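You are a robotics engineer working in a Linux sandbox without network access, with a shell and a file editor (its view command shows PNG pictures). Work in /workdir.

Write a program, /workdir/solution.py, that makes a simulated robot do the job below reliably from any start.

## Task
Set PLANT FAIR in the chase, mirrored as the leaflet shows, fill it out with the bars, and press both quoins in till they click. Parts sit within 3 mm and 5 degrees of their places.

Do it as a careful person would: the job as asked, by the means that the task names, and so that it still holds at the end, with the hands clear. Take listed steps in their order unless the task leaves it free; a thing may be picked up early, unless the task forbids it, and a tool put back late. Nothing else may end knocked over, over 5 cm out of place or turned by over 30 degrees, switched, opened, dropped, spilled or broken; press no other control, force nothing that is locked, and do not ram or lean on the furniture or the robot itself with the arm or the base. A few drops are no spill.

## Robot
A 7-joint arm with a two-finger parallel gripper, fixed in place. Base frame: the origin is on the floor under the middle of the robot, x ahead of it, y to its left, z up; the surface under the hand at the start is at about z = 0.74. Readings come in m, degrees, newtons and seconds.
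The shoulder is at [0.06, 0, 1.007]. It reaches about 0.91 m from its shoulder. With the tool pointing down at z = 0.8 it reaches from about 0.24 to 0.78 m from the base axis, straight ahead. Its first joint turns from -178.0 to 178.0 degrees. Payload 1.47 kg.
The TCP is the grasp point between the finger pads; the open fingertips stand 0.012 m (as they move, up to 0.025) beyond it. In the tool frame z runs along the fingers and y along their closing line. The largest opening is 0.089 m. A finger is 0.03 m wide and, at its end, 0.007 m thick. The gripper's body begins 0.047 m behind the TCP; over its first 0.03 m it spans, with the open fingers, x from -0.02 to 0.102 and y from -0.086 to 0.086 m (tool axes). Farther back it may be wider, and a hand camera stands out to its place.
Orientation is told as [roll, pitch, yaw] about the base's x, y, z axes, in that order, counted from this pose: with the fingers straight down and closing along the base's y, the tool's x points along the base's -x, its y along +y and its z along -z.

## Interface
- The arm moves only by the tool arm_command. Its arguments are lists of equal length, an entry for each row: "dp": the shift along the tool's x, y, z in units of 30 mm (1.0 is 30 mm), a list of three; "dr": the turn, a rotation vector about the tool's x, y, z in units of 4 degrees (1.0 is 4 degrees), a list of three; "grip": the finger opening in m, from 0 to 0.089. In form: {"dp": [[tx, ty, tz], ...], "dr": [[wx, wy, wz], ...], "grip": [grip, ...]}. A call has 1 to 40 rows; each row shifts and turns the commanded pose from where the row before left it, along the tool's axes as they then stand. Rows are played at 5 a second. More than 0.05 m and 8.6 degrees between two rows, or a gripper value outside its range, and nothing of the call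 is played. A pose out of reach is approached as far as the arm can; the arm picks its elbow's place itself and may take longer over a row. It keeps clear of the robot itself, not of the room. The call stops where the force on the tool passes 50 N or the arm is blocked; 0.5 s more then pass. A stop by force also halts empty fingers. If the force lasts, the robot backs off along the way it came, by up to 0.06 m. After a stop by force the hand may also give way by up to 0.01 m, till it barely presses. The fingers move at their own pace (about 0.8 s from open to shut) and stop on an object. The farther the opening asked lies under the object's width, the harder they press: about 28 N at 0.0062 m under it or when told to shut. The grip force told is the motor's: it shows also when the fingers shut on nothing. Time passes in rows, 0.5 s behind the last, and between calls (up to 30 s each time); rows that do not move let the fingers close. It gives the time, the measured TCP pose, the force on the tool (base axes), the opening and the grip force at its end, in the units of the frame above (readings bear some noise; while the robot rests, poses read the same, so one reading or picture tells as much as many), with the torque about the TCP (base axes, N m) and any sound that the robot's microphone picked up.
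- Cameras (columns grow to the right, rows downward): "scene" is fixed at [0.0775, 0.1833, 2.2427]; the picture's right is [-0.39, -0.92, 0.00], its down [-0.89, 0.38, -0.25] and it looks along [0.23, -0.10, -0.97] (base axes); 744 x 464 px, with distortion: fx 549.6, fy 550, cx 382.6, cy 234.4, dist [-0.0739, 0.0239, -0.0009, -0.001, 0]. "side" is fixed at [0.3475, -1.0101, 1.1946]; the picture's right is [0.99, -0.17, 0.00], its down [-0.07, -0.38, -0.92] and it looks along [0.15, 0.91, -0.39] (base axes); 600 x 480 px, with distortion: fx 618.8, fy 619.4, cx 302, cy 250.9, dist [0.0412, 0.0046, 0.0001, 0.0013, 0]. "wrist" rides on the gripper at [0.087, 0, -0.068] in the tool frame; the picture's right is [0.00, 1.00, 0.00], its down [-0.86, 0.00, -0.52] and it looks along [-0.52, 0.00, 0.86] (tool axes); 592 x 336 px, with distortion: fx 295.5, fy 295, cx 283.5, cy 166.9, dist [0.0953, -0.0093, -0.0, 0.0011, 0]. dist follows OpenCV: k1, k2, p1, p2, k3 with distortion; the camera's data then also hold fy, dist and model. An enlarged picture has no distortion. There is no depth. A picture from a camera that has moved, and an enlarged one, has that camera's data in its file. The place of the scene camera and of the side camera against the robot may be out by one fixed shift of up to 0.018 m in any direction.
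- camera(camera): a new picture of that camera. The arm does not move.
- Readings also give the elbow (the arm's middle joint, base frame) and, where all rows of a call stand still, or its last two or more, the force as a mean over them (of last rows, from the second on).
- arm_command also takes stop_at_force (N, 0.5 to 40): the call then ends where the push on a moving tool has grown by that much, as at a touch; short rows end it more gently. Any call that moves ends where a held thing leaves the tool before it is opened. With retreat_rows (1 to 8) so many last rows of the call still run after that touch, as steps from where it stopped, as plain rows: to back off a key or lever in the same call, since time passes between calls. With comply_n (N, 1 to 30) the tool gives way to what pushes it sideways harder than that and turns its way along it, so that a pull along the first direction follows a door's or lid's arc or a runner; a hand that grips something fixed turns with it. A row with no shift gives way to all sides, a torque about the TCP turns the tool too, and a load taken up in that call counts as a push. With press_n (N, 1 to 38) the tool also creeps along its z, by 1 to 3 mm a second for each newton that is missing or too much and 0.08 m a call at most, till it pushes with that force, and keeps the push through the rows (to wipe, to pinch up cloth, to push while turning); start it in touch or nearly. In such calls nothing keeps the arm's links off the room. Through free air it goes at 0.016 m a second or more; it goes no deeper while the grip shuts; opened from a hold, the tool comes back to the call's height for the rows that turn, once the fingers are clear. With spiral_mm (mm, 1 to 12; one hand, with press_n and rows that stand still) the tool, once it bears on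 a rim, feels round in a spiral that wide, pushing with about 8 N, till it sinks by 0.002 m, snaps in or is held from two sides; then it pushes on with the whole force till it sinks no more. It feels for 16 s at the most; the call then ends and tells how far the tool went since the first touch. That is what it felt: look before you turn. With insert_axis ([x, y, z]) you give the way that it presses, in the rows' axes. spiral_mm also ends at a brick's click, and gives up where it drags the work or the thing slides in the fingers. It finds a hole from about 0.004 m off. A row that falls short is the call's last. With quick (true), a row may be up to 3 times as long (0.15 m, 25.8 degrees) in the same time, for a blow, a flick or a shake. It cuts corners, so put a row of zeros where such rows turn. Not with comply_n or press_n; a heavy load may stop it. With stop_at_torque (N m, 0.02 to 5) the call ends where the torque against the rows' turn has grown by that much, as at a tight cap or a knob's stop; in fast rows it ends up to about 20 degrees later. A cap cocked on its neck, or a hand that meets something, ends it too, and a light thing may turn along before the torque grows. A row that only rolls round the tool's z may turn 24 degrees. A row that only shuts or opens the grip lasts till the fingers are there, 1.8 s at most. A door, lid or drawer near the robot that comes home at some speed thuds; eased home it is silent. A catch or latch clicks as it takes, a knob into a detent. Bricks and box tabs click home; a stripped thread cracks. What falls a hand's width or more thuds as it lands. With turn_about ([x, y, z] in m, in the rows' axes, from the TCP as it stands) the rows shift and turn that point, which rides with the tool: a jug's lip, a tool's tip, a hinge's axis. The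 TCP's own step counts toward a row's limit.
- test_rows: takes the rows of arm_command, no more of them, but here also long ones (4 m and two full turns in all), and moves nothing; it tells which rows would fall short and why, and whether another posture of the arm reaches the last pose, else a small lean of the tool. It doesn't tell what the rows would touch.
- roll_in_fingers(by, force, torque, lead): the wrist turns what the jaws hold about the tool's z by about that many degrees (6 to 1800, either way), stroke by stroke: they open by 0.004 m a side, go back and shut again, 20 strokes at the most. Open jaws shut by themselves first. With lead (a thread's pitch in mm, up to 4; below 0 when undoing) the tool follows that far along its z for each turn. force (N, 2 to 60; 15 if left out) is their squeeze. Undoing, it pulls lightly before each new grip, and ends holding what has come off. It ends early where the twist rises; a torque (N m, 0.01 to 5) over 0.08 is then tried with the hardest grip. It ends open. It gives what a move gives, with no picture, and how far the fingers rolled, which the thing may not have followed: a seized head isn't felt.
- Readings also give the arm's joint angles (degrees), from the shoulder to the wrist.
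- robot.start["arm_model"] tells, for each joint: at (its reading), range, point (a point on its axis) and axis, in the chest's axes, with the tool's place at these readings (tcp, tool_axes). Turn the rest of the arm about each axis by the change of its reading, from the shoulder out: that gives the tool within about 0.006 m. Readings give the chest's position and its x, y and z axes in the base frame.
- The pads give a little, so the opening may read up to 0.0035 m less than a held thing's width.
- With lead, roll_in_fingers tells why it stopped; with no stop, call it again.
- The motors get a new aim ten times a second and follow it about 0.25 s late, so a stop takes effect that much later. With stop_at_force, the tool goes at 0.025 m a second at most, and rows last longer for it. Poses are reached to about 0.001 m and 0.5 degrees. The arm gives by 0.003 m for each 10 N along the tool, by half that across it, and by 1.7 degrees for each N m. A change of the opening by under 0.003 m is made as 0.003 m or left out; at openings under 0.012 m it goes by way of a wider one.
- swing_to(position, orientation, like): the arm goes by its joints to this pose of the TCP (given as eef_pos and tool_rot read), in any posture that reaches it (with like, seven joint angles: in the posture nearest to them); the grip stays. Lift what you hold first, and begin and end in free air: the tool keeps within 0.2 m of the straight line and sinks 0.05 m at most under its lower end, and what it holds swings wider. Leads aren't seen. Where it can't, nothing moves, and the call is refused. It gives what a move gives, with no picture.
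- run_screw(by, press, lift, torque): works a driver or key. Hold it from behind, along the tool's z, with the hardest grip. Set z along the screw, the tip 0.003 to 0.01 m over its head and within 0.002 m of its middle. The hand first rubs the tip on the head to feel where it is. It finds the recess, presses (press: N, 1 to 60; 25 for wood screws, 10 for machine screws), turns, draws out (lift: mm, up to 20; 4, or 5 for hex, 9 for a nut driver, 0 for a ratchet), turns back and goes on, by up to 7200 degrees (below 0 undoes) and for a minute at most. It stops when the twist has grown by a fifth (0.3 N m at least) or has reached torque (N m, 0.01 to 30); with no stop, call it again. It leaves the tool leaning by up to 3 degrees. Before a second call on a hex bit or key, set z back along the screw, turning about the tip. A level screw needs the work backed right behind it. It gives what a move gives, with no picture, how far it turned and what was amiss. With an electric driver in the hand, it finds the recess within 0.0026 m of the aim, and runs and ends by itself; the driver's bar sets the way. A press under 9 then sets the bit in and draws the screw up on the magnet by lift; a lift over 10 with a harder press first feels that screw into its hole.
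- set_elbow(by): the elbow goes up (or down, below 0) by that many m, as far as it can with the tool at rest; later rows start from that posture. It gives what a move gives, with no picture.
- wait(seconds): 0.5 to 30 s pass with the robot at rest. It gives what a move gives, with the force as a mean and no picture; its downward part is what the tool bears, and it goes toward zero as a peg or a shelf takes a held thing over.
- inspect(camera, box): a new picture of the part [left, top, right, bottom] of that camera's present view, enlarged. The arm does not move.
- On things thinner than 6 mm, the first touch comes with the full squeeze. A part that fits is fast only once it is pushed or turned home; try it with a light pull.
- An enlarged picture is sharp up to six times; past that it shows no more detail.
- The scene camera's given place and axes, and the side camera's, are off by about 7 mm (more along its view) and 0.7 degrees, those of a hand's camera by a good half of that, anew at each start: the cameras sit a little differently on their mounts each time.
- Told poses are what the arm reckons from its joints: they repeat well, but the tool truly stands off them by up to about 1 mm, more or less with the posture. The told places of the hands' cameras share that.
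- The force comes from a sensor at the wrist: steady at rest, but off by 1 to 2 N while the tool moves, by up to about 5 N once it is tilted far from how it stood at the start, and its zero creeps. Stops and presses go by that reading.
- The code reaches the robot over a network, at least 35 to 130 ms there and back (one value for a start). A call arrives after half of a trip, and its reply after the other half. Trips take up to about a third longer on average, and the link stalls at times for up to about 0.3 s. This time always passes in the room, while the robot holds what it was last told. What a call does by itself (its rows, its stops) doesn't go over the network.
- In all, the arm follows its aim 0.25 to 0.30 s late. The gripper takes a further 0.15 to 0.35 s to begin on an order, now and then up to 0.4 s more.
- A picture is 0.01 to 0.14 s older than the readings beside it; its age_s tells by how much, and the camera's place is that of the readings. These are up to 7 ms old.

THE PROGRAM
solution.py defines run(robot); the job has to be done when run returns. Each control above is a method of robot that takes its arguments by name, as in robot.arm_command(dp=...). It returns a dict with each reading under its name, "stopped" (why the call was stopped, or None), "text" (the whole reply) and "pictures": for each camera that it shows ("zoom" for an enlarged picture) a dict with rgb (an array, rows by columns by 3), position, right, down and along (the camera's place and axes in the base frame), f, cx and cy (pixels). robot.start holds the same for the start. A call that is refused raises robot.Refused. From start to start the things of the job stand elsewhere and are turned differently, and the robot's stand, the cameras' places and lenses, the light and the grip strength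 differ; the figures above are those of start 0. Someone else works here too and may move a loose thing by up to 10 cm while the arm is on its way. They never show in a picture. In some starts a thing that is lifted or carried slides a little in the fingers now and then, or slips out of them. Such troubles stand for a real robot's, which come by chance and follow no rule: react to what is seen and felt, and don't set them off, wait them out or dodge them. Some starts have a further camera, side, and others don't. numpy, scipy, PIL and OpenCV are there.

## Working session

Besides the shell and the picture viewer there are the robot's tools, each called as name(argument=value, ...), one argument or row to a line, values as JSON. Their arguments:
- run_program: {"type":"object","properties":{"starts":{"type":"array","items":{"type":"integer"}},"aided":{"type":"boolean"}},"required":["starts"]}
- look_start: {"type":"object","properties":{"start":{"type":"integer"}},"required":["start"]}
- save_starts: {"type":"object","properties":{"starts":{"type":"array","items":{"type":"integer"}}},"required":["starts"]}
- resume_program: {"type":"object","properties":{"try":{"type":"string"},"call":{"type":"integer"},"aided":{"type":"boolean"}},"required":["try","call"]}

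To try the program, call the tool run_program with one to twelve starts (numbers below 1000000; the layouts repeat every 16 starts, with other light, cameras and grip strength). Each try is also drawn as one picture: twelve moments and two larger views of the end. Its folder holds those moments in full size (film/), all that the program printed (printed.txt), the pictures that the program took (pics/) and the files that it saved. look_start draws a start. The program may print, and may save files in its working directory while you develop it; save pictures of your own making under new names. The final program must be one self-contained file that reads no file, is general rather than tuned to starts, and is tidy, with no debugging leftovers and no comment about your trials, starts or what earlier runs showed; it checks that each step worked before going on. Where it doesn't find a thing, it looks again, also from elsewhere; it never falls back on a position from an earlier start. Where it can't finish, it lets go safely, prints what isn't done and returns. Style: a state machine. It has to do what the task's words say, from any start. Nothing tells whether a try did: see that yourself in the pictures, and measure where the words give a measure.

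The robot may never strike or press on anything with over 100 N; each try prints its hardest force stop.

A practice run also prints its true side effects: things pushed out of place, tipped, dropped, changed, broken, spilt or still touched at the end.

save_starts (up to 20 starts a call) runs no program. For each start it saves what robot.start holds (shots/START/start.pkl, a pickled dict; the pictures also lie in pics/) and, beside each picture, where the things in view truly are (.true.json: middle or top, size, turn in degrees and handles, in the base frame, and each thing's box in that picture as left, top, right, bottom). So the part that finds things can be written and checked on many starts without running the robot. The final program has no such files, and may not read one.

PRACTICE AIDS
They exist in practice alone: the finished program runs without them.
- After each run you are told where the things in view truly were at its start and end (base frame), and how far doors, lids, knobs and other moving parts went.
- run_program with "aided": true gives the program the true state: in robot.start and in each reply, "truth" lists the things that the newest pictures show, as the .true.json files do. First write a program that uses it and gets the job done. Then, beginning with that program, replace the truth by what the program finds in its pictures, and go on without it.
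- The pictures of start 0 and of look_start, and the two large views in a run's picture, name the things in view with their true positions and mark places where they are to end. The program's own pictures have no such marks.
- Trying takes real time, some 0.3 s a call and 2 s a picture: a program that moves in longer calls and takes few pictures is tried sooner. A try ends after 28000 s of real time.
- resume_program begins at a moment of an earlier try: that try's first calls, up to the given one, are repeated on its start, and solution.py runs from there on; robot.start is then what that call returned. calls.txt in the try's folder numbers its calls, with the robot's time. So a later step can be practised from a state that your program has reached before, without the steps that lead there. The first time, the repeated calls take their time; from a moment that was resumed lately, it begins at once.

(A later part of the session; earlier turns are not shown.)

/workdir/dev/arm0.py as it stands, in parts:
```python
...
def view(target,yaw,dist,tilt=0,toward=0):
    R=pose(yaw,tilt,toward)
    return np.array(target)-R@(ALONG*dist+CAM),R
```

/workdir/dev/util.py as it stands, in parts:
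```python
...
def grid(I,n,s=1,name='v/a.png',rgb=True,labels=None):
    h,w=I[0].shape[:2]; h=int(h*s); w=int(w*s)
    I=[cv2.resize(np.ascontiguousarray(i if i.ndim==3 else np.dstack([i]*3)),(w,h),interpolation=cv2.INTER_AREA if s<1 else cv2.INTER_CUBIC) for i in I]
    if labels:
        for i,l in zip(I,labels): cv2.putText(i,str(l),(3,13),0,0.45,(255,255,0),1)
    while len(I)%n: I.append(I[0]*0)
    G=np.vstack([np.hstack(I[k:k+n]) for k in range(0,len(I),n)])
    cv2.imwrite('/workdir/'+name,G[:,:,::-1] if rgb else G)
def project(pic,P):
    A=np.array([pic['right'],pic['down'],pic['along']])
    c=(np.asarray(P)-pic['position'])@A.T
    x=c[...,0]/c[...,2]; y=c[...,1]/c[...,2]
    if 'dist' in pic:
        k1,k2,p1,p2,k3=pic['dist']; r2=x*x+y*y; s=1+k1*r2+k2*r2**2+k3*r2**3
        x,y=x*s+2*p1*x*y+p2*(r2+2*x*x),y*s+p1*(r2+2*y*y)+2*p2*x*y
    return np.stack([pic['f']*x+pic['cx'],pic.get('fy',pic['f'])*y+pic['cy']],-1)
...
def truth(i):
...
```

View /workdir/v/a.png

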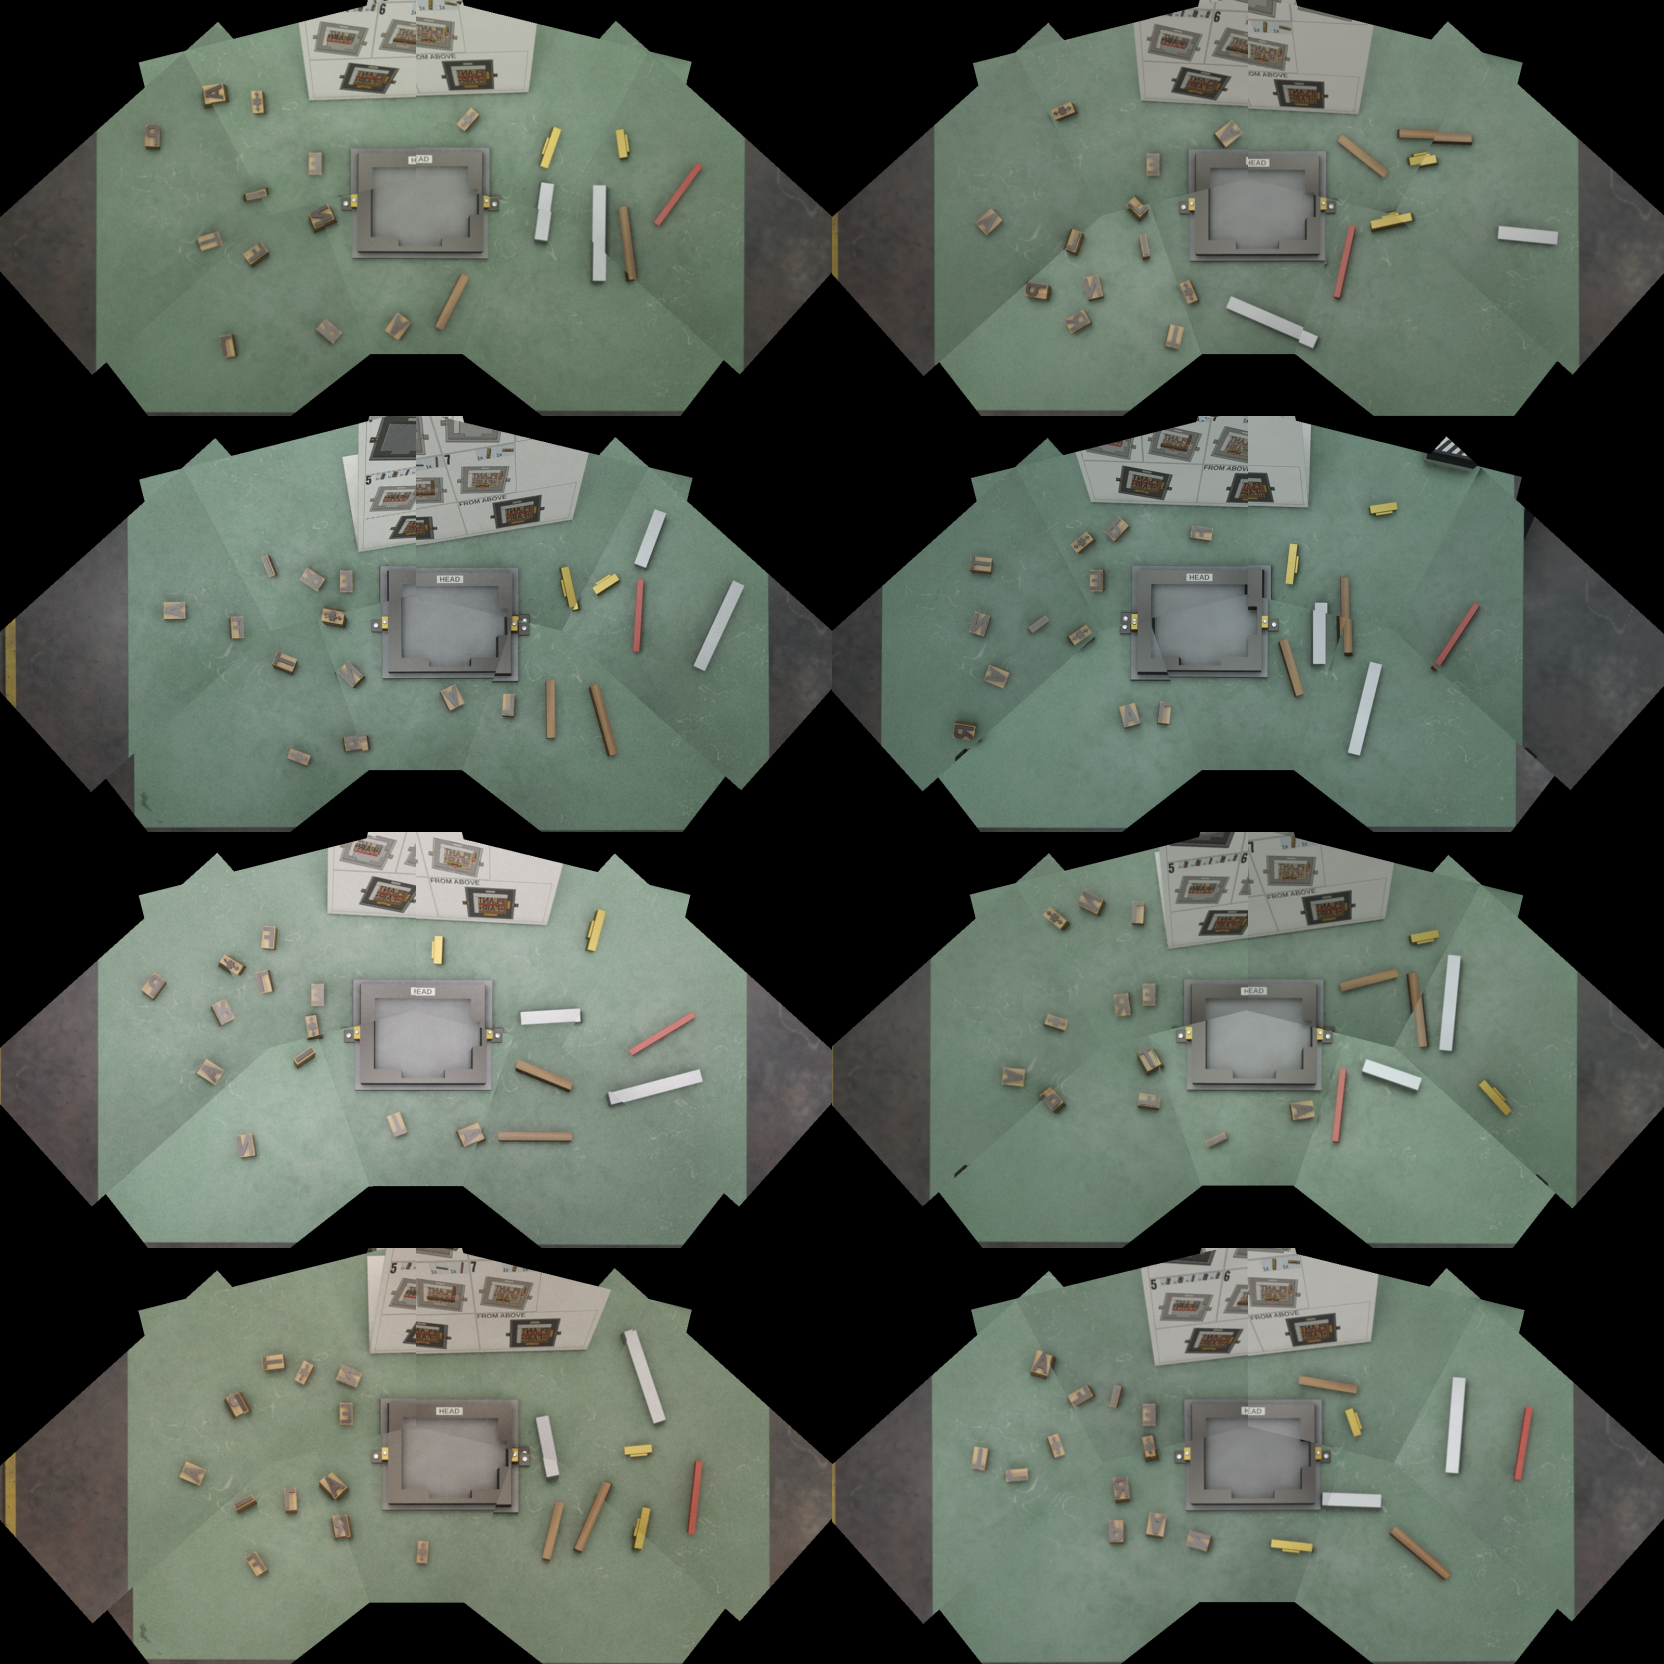

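```bash
mkdir -p /workdir/src && cd /workdir && cat > src/a_head.py <<'E'
"""Sets the forme PLANT FAIR in the chase and locks it up with the two quoins.

Lengths are in mm and angles in degrees; a pose is a 4 x 4 matrix in the robot's base frame.
"""
import itertools
from dataclasses import dataclass, field

import cv2
import numpy as np
from scipy.optimize import least_squares
from scipy.spatial.transform import Rotation


# ---------------------------------------------------------------------------------- geometry

def frame(shift=(0, 0, 0), turn=(0, 0, 0)):
    """The pose with this shift and this rotation vector."""
    pose = np.eye(4)
    pose[:3, :3] = cv2.Rodrigues(np.radians(np.array(turn, float)))[0]
    pose[:3, 3] = shift
    return pose


def flat(x, y, z=0.0, yaw=0.0):
    return frame((x, y, z), (0, 0, yaw))


def inverse(pose):
    return np.linalg.inv(pose)


def apply(pose, points):
    return np.asarray(points, float) @ pose[:3, :3].T + pose[:3, 3]


def turn_of(pose):
    return Rotation.from_matrix(pose[:3, :3]).as_rotvec(degrees=True)


def angle_of(vector):
    return np.degrees(np.arctan2(vector[1], vector[0]))


def yaw_of(pose):
    return angle_of(pose[:2, 0])


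def heading(angle):
    return np.array([np.cos(np.radians(angle)), np.sin(np.radians(angle)), 0.0])


def wrap(angle, period=360):
    return (angle + period / 2) % period - period / 2


def rectangle(x0, x1, y0, y1):
    return np.array([(x0, y0), (x1, y0), (x1, y1), (x0, y1)], float)


def corners(low, high):
    return np.array(list(itertools.product(*zip(low, high))), float)


E
cat > src/b_shapes.py <<'E'
# ------------------------------------------------------------------------------------ shapes

UP = np.array([0.0, 0.0, 1.0])


def rim(outline, z, upper, spacing):
    """Edge samples along an outline that has the material on its left.

    A sample holds a point, the edge's direction and the normals of the faces that show it.
    """
    samples = []
    for a, b in zip(outline, np.roll(outline, -1, axis=0)):
        length = np.linalg.norm(b - a)
        along = np.append(b - a, 0) / length
        out = np.cross(along, UP)
        count = int(np.clip(length / spacing, 1, 14))
        for t in (np.arange(count) + 1) / (count + 1):
            samples.append([np.append(a + t * (b - a), z), along, out, UP if upper else out])
    return np.array(samples)


def box_edges(low, high):
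    samples = []
    for along, u, v in ((0, 1, 2), (1, 2, 0), (2, 0, 1)):
        count = int(np.clip((high[along] - low[along]) / 2, 4, 14))
        for su, sv, t in itertools.product((0, 1), (0, 1), np.linspace(0.12, 0.88, count)):
            share = np.empty(3)
            share[[along, u, v]] = t, su, sv
            axes = np.eye(3)
            samples.append([low + share * (high - low), axes[along], axes[u] * (2 * su - 1), axes[v] * (2 * sv - 1)])
    return np.array(samples)


def outlines(*texts):
    return [np.array(text.split(), float).reshape(-1, 2) for text in texts]


def flower():
    petal = ((-30, 5.6), (-17, 7.5), (-7, 8.8), (7, 8.8), (17, 7.5))
    bloom = np.array([r * heading(30 + 60 * k + a)[:2] for k in range(6) for a, r in petal])
    diamond = np.array([(4.1, 0), (0, 4.5), (-4.1, 0), (0, -4.5)])
    return [bloom, diamond + (0, 13.95), diamond - (0, 13.95)]


# The mirrored faces of the type, upright, as (right, up); counters run clockwise.
GLYPHS = {
    'T': outlines('-11.6 18.6 -11.6 11.4 -3.4 11.4 -3.4 -18.6 3.4 -18.6 3.4 11.4 11.6 11.4 11.6 18.6'),
    'N': outlines('-13.5 18.6 -13.5 -18.6 -5.6 -18.6 6.7 5.3 6.7 -18.6 13.5 -18.6 13.5 18.6 5.6 18.6 '
                  '-6.7 -5.3 -6.7 18.6'),
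    'A': outlines('-4.2 18.6 -14.5 -18.6 -7.3 -18.6 -5.2 -11.4 5.2 -11.4 7.3 -18.6 14.5 -18.6 4.2 18.6',
                  '0 7.3 3.5 -5.1 -3.5 -5.1'),
    'L': outlines('9.5 18.6 2.7 18.6 2.7 -11.6 -9.5 -11.6 -9.5 -18.6 9.5 -18.6'),
    'P': outlines('12 18.6 -2 18.6 -7.5 16.8 -11 12.6 -12 7 -11 1.4 -7.5 -2.8 -2 -4.5 5.2 -4.5 5.2 -18.6 12 -18.6',
                  '5.2 11.7 5.2 2.4 -2.6 2.4 -5.2 5 -5.2 9.1 -2.6 11.7'),
    'R': outlines('12.6 18.6 -2.5 18.6 -8.2 16.8 -11.6 12.6 -12.6 7 -11.7 1.6 -9 -2.4 -5.3 -4.4 -12.3 -18.6 '
                  '-5.1 -18.6 2.1 -4.5 5.6 -4.5 5.6 -18.6 12.6 -18.6',
                  '5.6 11.8 5.6 2.4 -3.2 2.4 -5.8 5 -5.8 9.2 -3.2 11.8'),
    'I': outlines('-3.7 18.6 -3.7 -18.6 3.7 -18.6 3.7 18.6'),
    'F': outlines('10.1 18.6 -10.1 18.6 -10.1 11.6 3.2 11.6 3.2 3.2 -6.9 3.2 -6.9 -3.7 3.2 -3.7 3.2 -18.6 10.1 -18.6'),
    'E': outlines('10.5 18.6 -10.5 18.6 -10.5 11.6 3.6 11.6 3.6 3.4 -7.3 3.4 -7.3 -3.4 3.6 -3.4 3.6 -11.6 '
                  '-10.5 -11.6 -10.5 -18.6 10.5 -18.6'),
    'flower': flower(),
}
TYPE_WIDTHS = {'T': 27, 'N': 31, 'A': 33, 'L': 23, 'P': 28, 'R': 29, 'I': 14, 'F': 24, 'E': 25, 'flower': 21}
TYPE_LENGTH, TYPE_BODY, TYPE_HIGH = 42, 20.0, 23.3
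BAR_HIGH = 16.8
PLAY = 0.4          # a part is this much smaller than its cell in the forme


@dataclass(eq=False)
class Shape:
    """A part as it rests: x runs along it, z up, from the middle of its foot."""
    name: str
    colour: str
    size: np.ndarray            # of the body, which the fingers hold
    extent: np.ndarray          # lowest and highest corner of the whole
    edges: np.ndarray
    two_way: bool = True        # the same after half a turn
    upright: Rotation = None    # the turn that stands it up, if it lies on a side

    def toppled(self, turn):
        """The same part after this turn off its foot."""
        pose = frame(turn=turn)
        size = np.abs(pose[:3, :3] @ self.size)
        pose[:3, 3] = size[2] / 2 * UP - self.size[2] / 2 * pose[:3, 2]
        edges = self.edges @ pose[:3, :3].T
        edges[:, 0] += pose[:3, 3]
        extent = np.sort(apply(pose, self.extent), axis=0)
        return Shape(self.name, self.colour, size, extent, edges, False, -np.array(turn, float))


def cuboid(name, colour, *size):
    extent = np.array(size) * [[-0.5, -0.5, 0], [0.5, 0.5, 1]]
    return Shape(name, colour, np.array(size), extent, box_edges(*extent))


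def block(name):
    shape = cuboid(name, 'wood', TYPE_LENGTH - PLAY, TYPE_WIDTHS[name] - PLAY, TYPE_BODY)
    faces = [outline[:, ::-1] * (1, -1) for outline in GLYPHS[name]]
    shape.edges = np.concatenate([shape.edges] + [rim(face, z, z == TYPE_HIGH, 2.5)
                                                  for face in faces for z in (TYPE_BODY, TYPE_HIGH)])
    shape.extent[1, 2] = TYPE_HIGH
    shape.two_way = name in ('N', 'I', 'flower')
    return shape


def bar(name, colour, length, width):
    return cuboid(name, colour, length - PLAY, width - PLAY, BAR_HIGH)


def quoin(name, length):
    shape = cuboid(name, 'brass', length, 15.8, 14.8)
    rib = np.array([(-16.5, -5.5, 14.8), (16.5, 5.5, 19.8)])
    shape.edges = np.concatenate([shape.edges, box_edges(*rib)])
    shape.extent[1, 2] = rib[1, 2]
    return shape


SHAPES = {shape.name: shape for shape in [block(name) for name in GLYPHS] + [
    bar('long metal bar', 'metal', 184, 25), bar('short metal bar', 'metal', 114, 25),
    bar('reglet', 'red', 142, 13), bar('long wooden bar', 'wood', 142, 17), bar('short wooden bar', 'wood', 114, 17),
    quoin('long quoin', 78.8), quoin('short quoin', 52.8)]}

# The chase: x points to its head and y to its left, from the middle of its bed.
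HEAD, SIDE, WALL, NOTCH, FOOT_NOTCH, SIDE_NOTCH = 70.15, 92.63, 26.05, 17.0, 40.4, 27.4
BED_HIGH, WALL_HIGH = 8.1, 16.1
OPENING = np.array([
    (HEAD, SIDE), (HEAD, -SIDE), (SIDE_NOTCH, -SIDE), (SIDE_NOTCH, -SIDE - NOTCH), (-SIDE_NOTCH, -SIDE - NOTCH),
    (-SIDE_NOTCH, -SIDE), (-HEAD, -SIDE), (-HEAD, -FOOT_NOTCH), (-HEAD - NOTCH, -FOOT_NOTCH),
    (-HEAD - NOTCH, FOOT_NOTCH), (-HEAD, FOOT_NOTCH), (-HEAD, SIDE)])
OUTSIDE = rectangle(-HEAD - WALL, HEAD + WALL, -SIDE - WALL, SIDE + WALL)
LABEL = rectangle(76.2, 90.6, -25.15, 25.15)
CHASE_EDGES = np.concatenate([rim(OPENING, WALL_HIGH, True, 5), rim(OPENING, 0, False, 5),
                              rim(OUTSIDE, WALL_HIGH, True, 5), rim(OUTSIDE, 0, False, 5),
                              rim(LABEL, WALL_HIGH, True, 3)])


E
cat > src/c_vision.py <<'E'
# ------------------------------------------------------------------------------------ vision

class View:
    """One picture of the wrist camera; mount corrects the camera's told pose."""

    def __init__(self, picture, mount):
        self.rgb = picture['rgb'].astype(np.float32)
        self.focal, self.centre = picture['f'], np.array([picture['cx'], picture['cy']])
        self.told = frame(1000 * np.array(picture['position']))
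        self.told[:3, :3] = Rotation.from_matrix(
            np.column_stack([picture['right'], picture['down'], picture['along']])).as_matrix()
        self.pose = self.told @ mount
        smooth = cv2.GaussianBlur(self.rgb, (0, 0), 0.7)
        self.slopes = [cv2.Sobel(smooth, -1, dx, 1 - dx, scale=1 / 8) for dx in (1, 0)]

    def project(self, points, pose=None):
        seen = apply(inverse(self.pose if pose is None else pose), points)
        return self.centre + self.focal * seen[..., :2] / np.maximum(seen[..., 2:], 1)

    def shows(self, pixels, margin=2):
        return np.all((pixels >= margin) & (pixels < np.array(self.rgb.shape[1::-1]) - 1 - margin), axis=-1)

    def colours(self, points):
        return sample(self.rgb, self.project(points))

    def edge_profiles(self, pixels, normals, steps):
        """How surely an edge crosses each normal at each of these steps along it."""
        at = pixels[:, None] + normals[:, None] * steps[:, None]
        slope = sum(sample(self.slopes[k], at, cv2.INTER_CUBIC) * normals[:, k, None, None] for k in (0, 1))
        strength = np.linalg.norm(slope, axis=-1)
        peak = (strength > np.roll(strength, 1, 1)) & (strength >= np.roll(strength, -1, 1)) & self.shows(at)
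        peak[:, [0, -1]] = False
        return (peak * strength ** 2 / (strength ** 2 + 6.0 ** 2)).astype(np.float32)


def sample(image, pixels, how=cv2.INTER_LINEAR):
    return cv2.remap(image, pixels.astype(np.float32), None, how, borderMode=cv2.BORDER_REPLICATE)


def facing(view, edges, pose):
    """The edge samples that are turned to the camera and lie in its picture."""
    sight = apply(inverse(pose), view.pose[:3, 3]) - edges[:, 0]
    sight /= np.linalg.norm(sight, axis=1, keepdims=True)
    front = np.einsum('nkd,nd->nk', edges[:, 2:], sight).max(axis=1) > 0.1
    return edges[front & view.shows(view.project(apply(pose, edges[:, 0])), 4)]


def fit_edges(view, edges, pose, spread):
    """Moves a model within about spread (shift and turn, in its own axes) onto the picture's edges.

    Returns the pose and the share of the model's edges that the picture shows there.
    """
    random = np.random.default_rng(0)
    spread = np.array(spread, float)
    pitch, score = 0.25, 0.0
    for scale in (1, 0.3, 0.1):
        seen = facing(view, edges, pose)
        if len(seen) < 20:
            return pose, 0.0
        pixels = view.project(apply(pose, seen[:, 0]))
        normals = (view.project(apply(pose, seen[:, 0] + seen[:, 1])) - pixels) @ [[0, 1], [-1, 0]]
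        normals /= np.linalg.norm(normals, axis=1, keepdims=True)
        gains = np.array([np.sum((view.project(apply(pose @ frame(d[:3], d[3:]), seen[:, 0])) - pixels) * normals, 1)
                          for d in 0.01 * scale * np.diag(spread)]) / 0.01
        half = int((2.5 * np.linalg.norm(gains, axis=0).max() + 4) / pitch)
        peaks = view.edge_profiles(pixels, normals, pitch * np.arange(-half, half + 1))
        mean, scatter = np.zeros(6), np.eye(6)
        for _ in range(8):
            tries = random.multivariate_normal(mean, scatter, 1500 if scale == 1 else 400)
            offsets = tries @ gains
            blur = max(0.7, 0.2 * offsets.std(axis=0).mean()) / pitch
            support = np.minimum(cv2.GaussianBlur(peaks, (0, 1), blur) * blur * np.sqrt(2 * np.pi), 1)
            columns = np.clip(np.rint(offsets / pitch).astype(int) + half, 0, 2 * half)
            scores = support[np.arange(len(seen)), columns].mean(axis=1)
            best = np.argsort(scores - 0.002 * scale * np.sum(tries ** 2, axis=1))[-30:]
            mean, scatter, score = tries[best].mean(axis=0), 1.5 * np.cov(tries[best].T), scores[best].mean()
        step = mean * scale * spread
        pose = pose @ frame(step[:3], step[3:])
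    return pose, score


E
cat > dev/lib.py <<'E'
import glob,pickle,sys,time
sys.path.insert(0,'/workdir/dev')
from util import grid,truth
for f in sorted(glob.glob('/workdir/src/[a-y]_*.py')): exec(compile(open(f).read(),f,'exec'),globals())
np.set_printoptions(precision=2,suppress=True,linewidth=200)
def draw(view,items,s=2):
    im=cv2.resize(view.rgb.astype('uint8'),None,fx=s,fy=s,interpolation=cv2.INTER_CUBIC)
    for edges,pose in items:
        for u in view.project(apply(pose,facing(view,edges,pose)[:,0])):
            cv2.circle(im,tuple((((u+.5)*s-.5)*16).astype(int)),10,(255,0,255),-1,cv2.LINE_AA,4)
    return im
E
cat > /tmp/a.py <<'E'
exec(open('/workdir/dev/lib.py').read())
CH={0:-8,1:-10,2:-65,3:88,4:-13,5:-12,6:-66,7:-12}
out=[]
for s in range(8):
    L=pickle.load(open(f'runs/008_start{s}/log.pkl','rb'))
    V=[View(l['pic'],np.eye(4)) for l in L[7:]]
    g=flat(605,CH[s],748.1)
    t=time.time()
    F=[fit_edges(v,CHASE_EDGES,g,(7,7,5,.5,.5,1.5)) for v in V]
    print(s,time.time()-t,[round(f[1],2) for f in F])
    P=np.array([(*p,WALL_HIGH) for p in OPENING]+[(*p,0) for p in OPENING])
    def res(x):
        return np.r_[np.concatenate([(v.project(apply(flat(x[6],x[7],748.1,x[8]),P),v.told@frame(x[:3],x[3:6]))-v.project(apply(f[0],P))).ravel() for v,f in zip(V,F)]),x[:3]/10,x[3:6]]
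    r=least_squares(res,np.r_[np.zeros(6),605,CH[s],0]); print(r.x,np.sqrt((r.fun[:-6].reshape(4,-1)**2).mean(1)))
    pickle.dump(r.x,open(f'dev/cal{s}.pkl','wb'))
    if s in (0,5): out+=[draw(v,[(CHASE_EDGES,f[0])]) for v,f in zip(V,F)]
grid(out,2,0.7)
E
python3 /tmp/a.py
```

```text
0 0.24916577339172363 [np.float64(0.84), np.float64(0.85), np.float64(0.83), np.float64(0.84)]
[  1.49   3.49   6.94  -0.08   0.17  -0.02 606.31 -10.43  -0.19] [0.23 0.18 0.22 0.24]
1 0.21490979194641113 [np.float64(0.84), np.float64(0.81), np.float64(0.83), np.float64(0.83)]
[ -2.42   4.55   5.46   0.39  -0.63   0.04 604.84 -10.02  -0.04] [0.05 0.07 0.05 0.07]
2 0.18396544456481934 [np.float64(0.87), np.float64(0.93), np.float64(0.87), np.float64(0.85)]
[ -3.56   2.42  -2.47   0.29  -0.16  -0.04 605.23 -60.19   0.31] [0.12 0.07 0.07 0.09]
3 0.18422317504882812 [np.float64(0.82), np.float64(0.87), np.float64(0.86), np.float64(0.93)]
[  0.53   6.52  -5.21   0.38   0.18  -0.21 603.84  90.46  -0.04] [0.16 0.27 0.22 0.29]
4 0.21832656860351562 [np.float64(0.88), np.float64(0.89), np.float64(0.88), np.float64(0.88)]
[ -2.88   5.48   7.72  -0.06   0.04  -0.41 604.82  -9.62   0.36] [0.18 0.1  0.06 0.14]
5 0.21239662170410156 [np.float64(0.82), np.float64(0.82), np.float64(0.82), np.float64(0.79)]
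[ -0.54   5.12   2.01  -0.17  -0.13   0.11 605.04  -9.74  -0.4 ] [0.13 0.11 0.15 0.16]
6 0.18225431442260742 [np.float64(0.85), np.float64(0.9), np.float64(0.86), np.float64(0.86)]
[ -0.08   0.74   1.06   0.12  -0.47  -0.09 604.98 -60.66   0.02] [0.13 0.12 0.14 0.17]
7 0.21718764305114746 [np.float64(0.83), np.float64(0.83), np.float64(0.86), np.float64(0.81)]
[ -1.06   1.81   3.7    0.35   0.23  -0.2  605.25  -9.69   0.47] [0.16 0.07 0.16 0.12]
```

View /workdir/v/a.png

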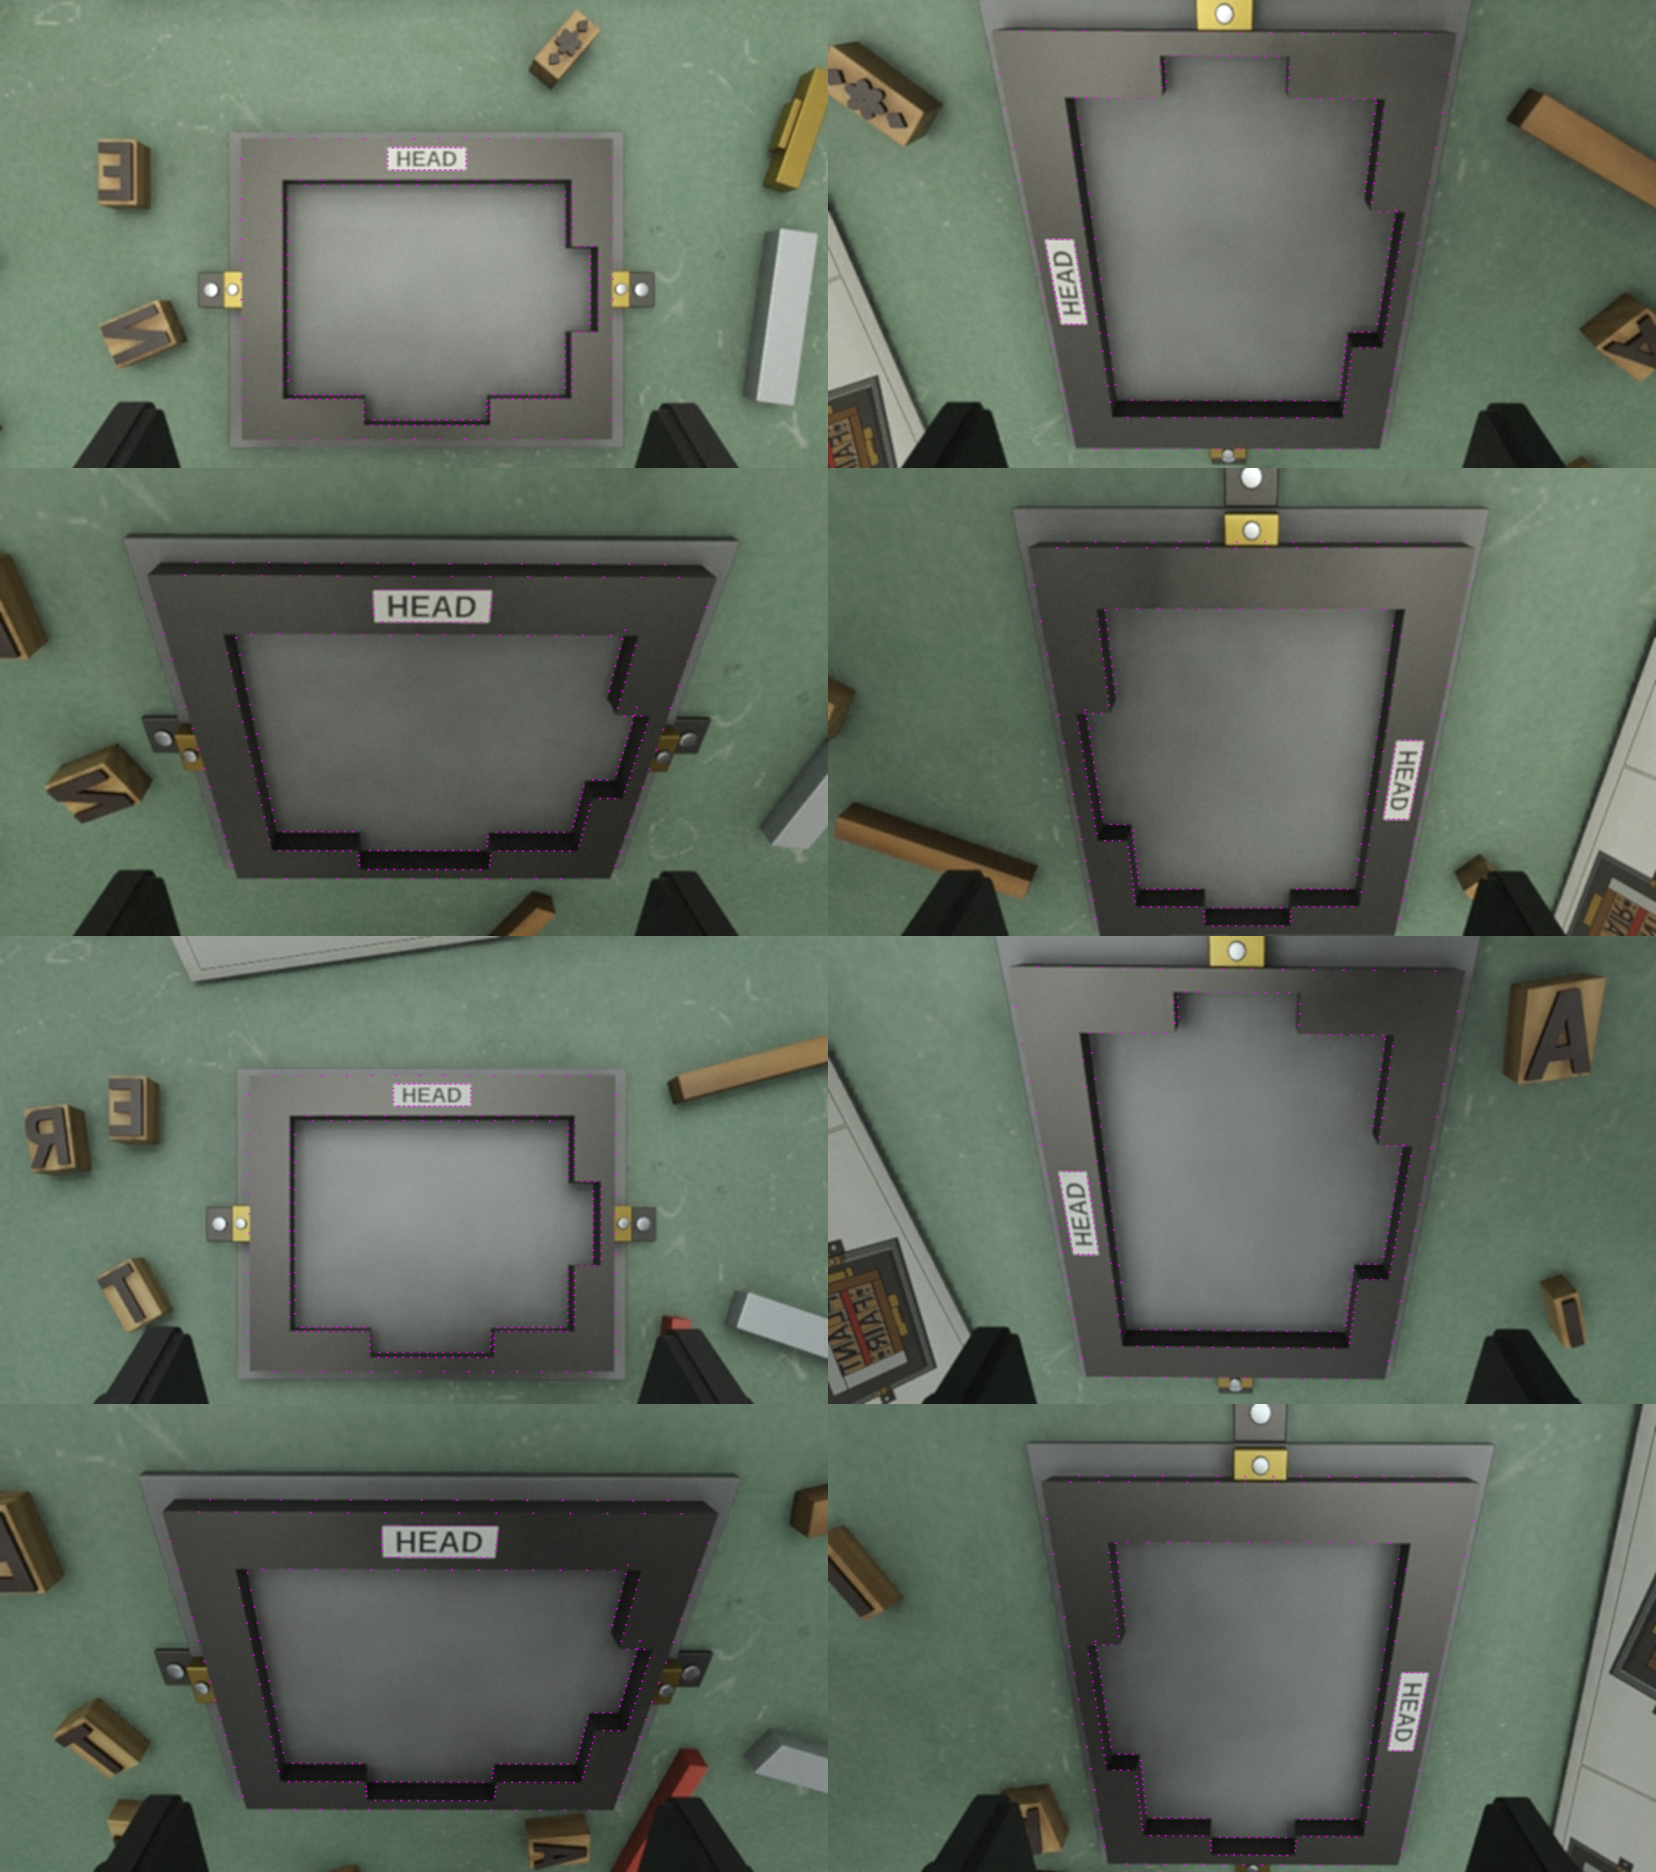

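```bash
cd /workdir && cat >> dev/lib.py <<'E'
def survey(s):
    L=pickle.load(open(f'/workdir/runs/008_start{s}/log.pkl','rb')); x=pickle.load(open(f'/workdir/dev/cal{s}.pkl','rb'))
    return [View(l['pic'],frame(x[:3],x[3:6])) for l in L], flat(x[6],x[7],748.1,x[8])
E
cat > /tmp/a.py <<'E'
exec(open('/workdir/dev/lib.py').read())
print(truth(0)[0])
def ab(c): c=np.asarray(c)+4; return np.stack([np.log(c[...,0]/c[...,1]),np.log(c[...,2]/c[...,1])],-1)
out=[];out2=[]
for s in range(8):
    V,ch=survey(s)
    g=np.stack(np.meshgrid(np.arange(-50,50,5.),np.arange(-70,70,5.),[0.]),-1)[:,:,0]
    bed=np.median(V[7].colours(apply(ch,g)).reshape(-1,3),0); b=ab(bed)
    tab=[np.median(ab(v.rgb).reshape(-1,2),0)-b for v in V[:7]]
    print(s,'bed',bed,'table',np.array(tab).T.ravel())
    if s in (0,6):
        for k in (0,3,4,5):
            d=ab(cv2.GaussianBlur(V[k].rgb,(0,0),0.8))-b
            out.append(np.clip(128+d[...,0]*400,0,255).astype('uint8'))
            out.append(np.clip(128+d[...,1]*200,0,255).astype('uint8'))
grid(out,4,0.7)
E
python3 /tmp/a.py
```

```text
{'name': 'long metal bar', 'centre': [0.545, -0.35, 0.749], 'size': [0.184, 0.025, 0.017], 'yaw': -1.0, 'tilt': 0, 'foot_top_z': [0.74, 0.757], 'box': [301, 344, 443, 378]}
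0 bed [151.37 154.56 148.16] table [-0.14 -0.14 -0.12 -0.12 -0.12 -0.13 -0.14 -0.13 -0.13 -0.12 -0.12 -0.12 -0.12 -0.13]
1 bed [132.69 135.12 132.99] table [-0.13 -0.12 -0.12 -0.11 -0.11 -0.12 -0.13 -0.12 -0.12 -0.11 -0.11 -0.11 -0.11 -0.11]
2 bed [133.14 138.67 139.59] table [-0.13 -0.13 -0.11 -0.11  0.   -0.13 -0.13 -0.12 -0.12 -0.1  -0.11 -0.09 -0.12 -0.12]
3 bed [124.12 132.43 134.18] table [-0.14 -0.13 -0.14 -0.12 -0.13 -0.11 -0.14 -0.12 -0.11 -0.12 -0.11 -0.11 -0.1  -0.12]
4 bed [174.74 172.86 174.39] table [-0.12 -0.12 -0.11 -0.1  -0.1  -0.11 -0.12 -0.11 -0.1  -0.1  -0.09 -0.09 -0.1  -0.1 ]
5 bed [137.69 143.19 140.82] table [-0.12 -0.12 -0.11 -0.11 -0.11 -0.11 -0.12 -0.11 -0.11 -0.11 -0.11 -0.11 -0.11 -0.11]
6 bed [147.91 141.16 134.31] table [-0.12 -0.12 -0.11 -0.12 -0.03 -0.12 -0.12 -0.11 -0.11 -0.1  -0.11 -0.1  -0.11 -0.11]
7 bed [132.46 133.53 133.56] table [-0.14 -0.14 -0.13 -0.12 -0.13 -0.13 -0.14 -0.12 -0.12 -0.12 -0.12 -0.12 -0.12 -0.13]
```

View /workdir/v/a.png

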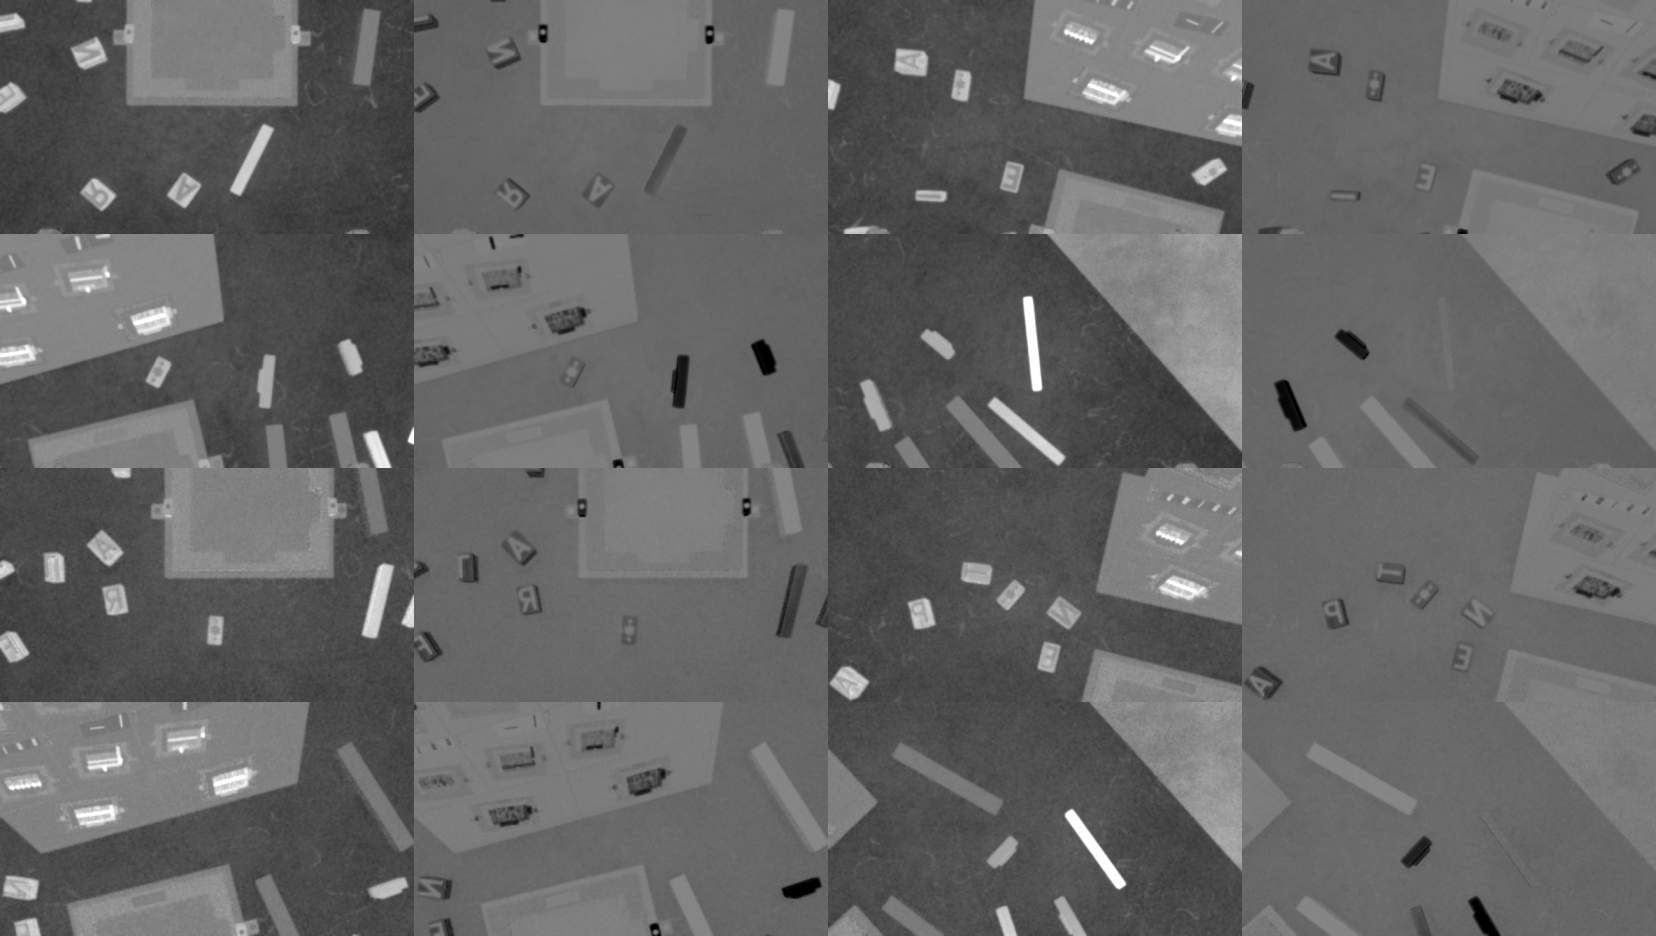

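```bash
cd /workdir && cat > /tmp/a.py <<'E'
exec(open('/workdir/dev/lib.py').read())
# leaflet lean + chase plate / clamp sizes
out=[]
for s,(x,y,yaw) in {0:(812,-8,-2),2:(775,-97,8),5:(808,-57,7)}.items():
    V,ch=survey(s)
    X,Y=np.meshgrid(np.arange(1000,700,-1.),np.arange(300,-400,-1.),indexing='ij')
    for k in (3,4): out.append(V[k].colours(np.stack([X,Y,X*0+740],-1)).astype('uint8'))
V,ch=survey(1)
X,Y=np.meshgrid(np.arange(120,-120,-.5),np.arange(175,-175,-.5),indexing='ij')
o2=[]
for k,z in ((7,0),(7,12),(8,0),(10,0)):
    o2.append(V[k].colours(apply(ch,np.stack([X,Y,X*0+z],-1))).astype('uint8'))
grid(out,2,1); grid(o2,2,1,'v/b.png')
E
python3 /tmp/a.py
```

```text
(no output)
```

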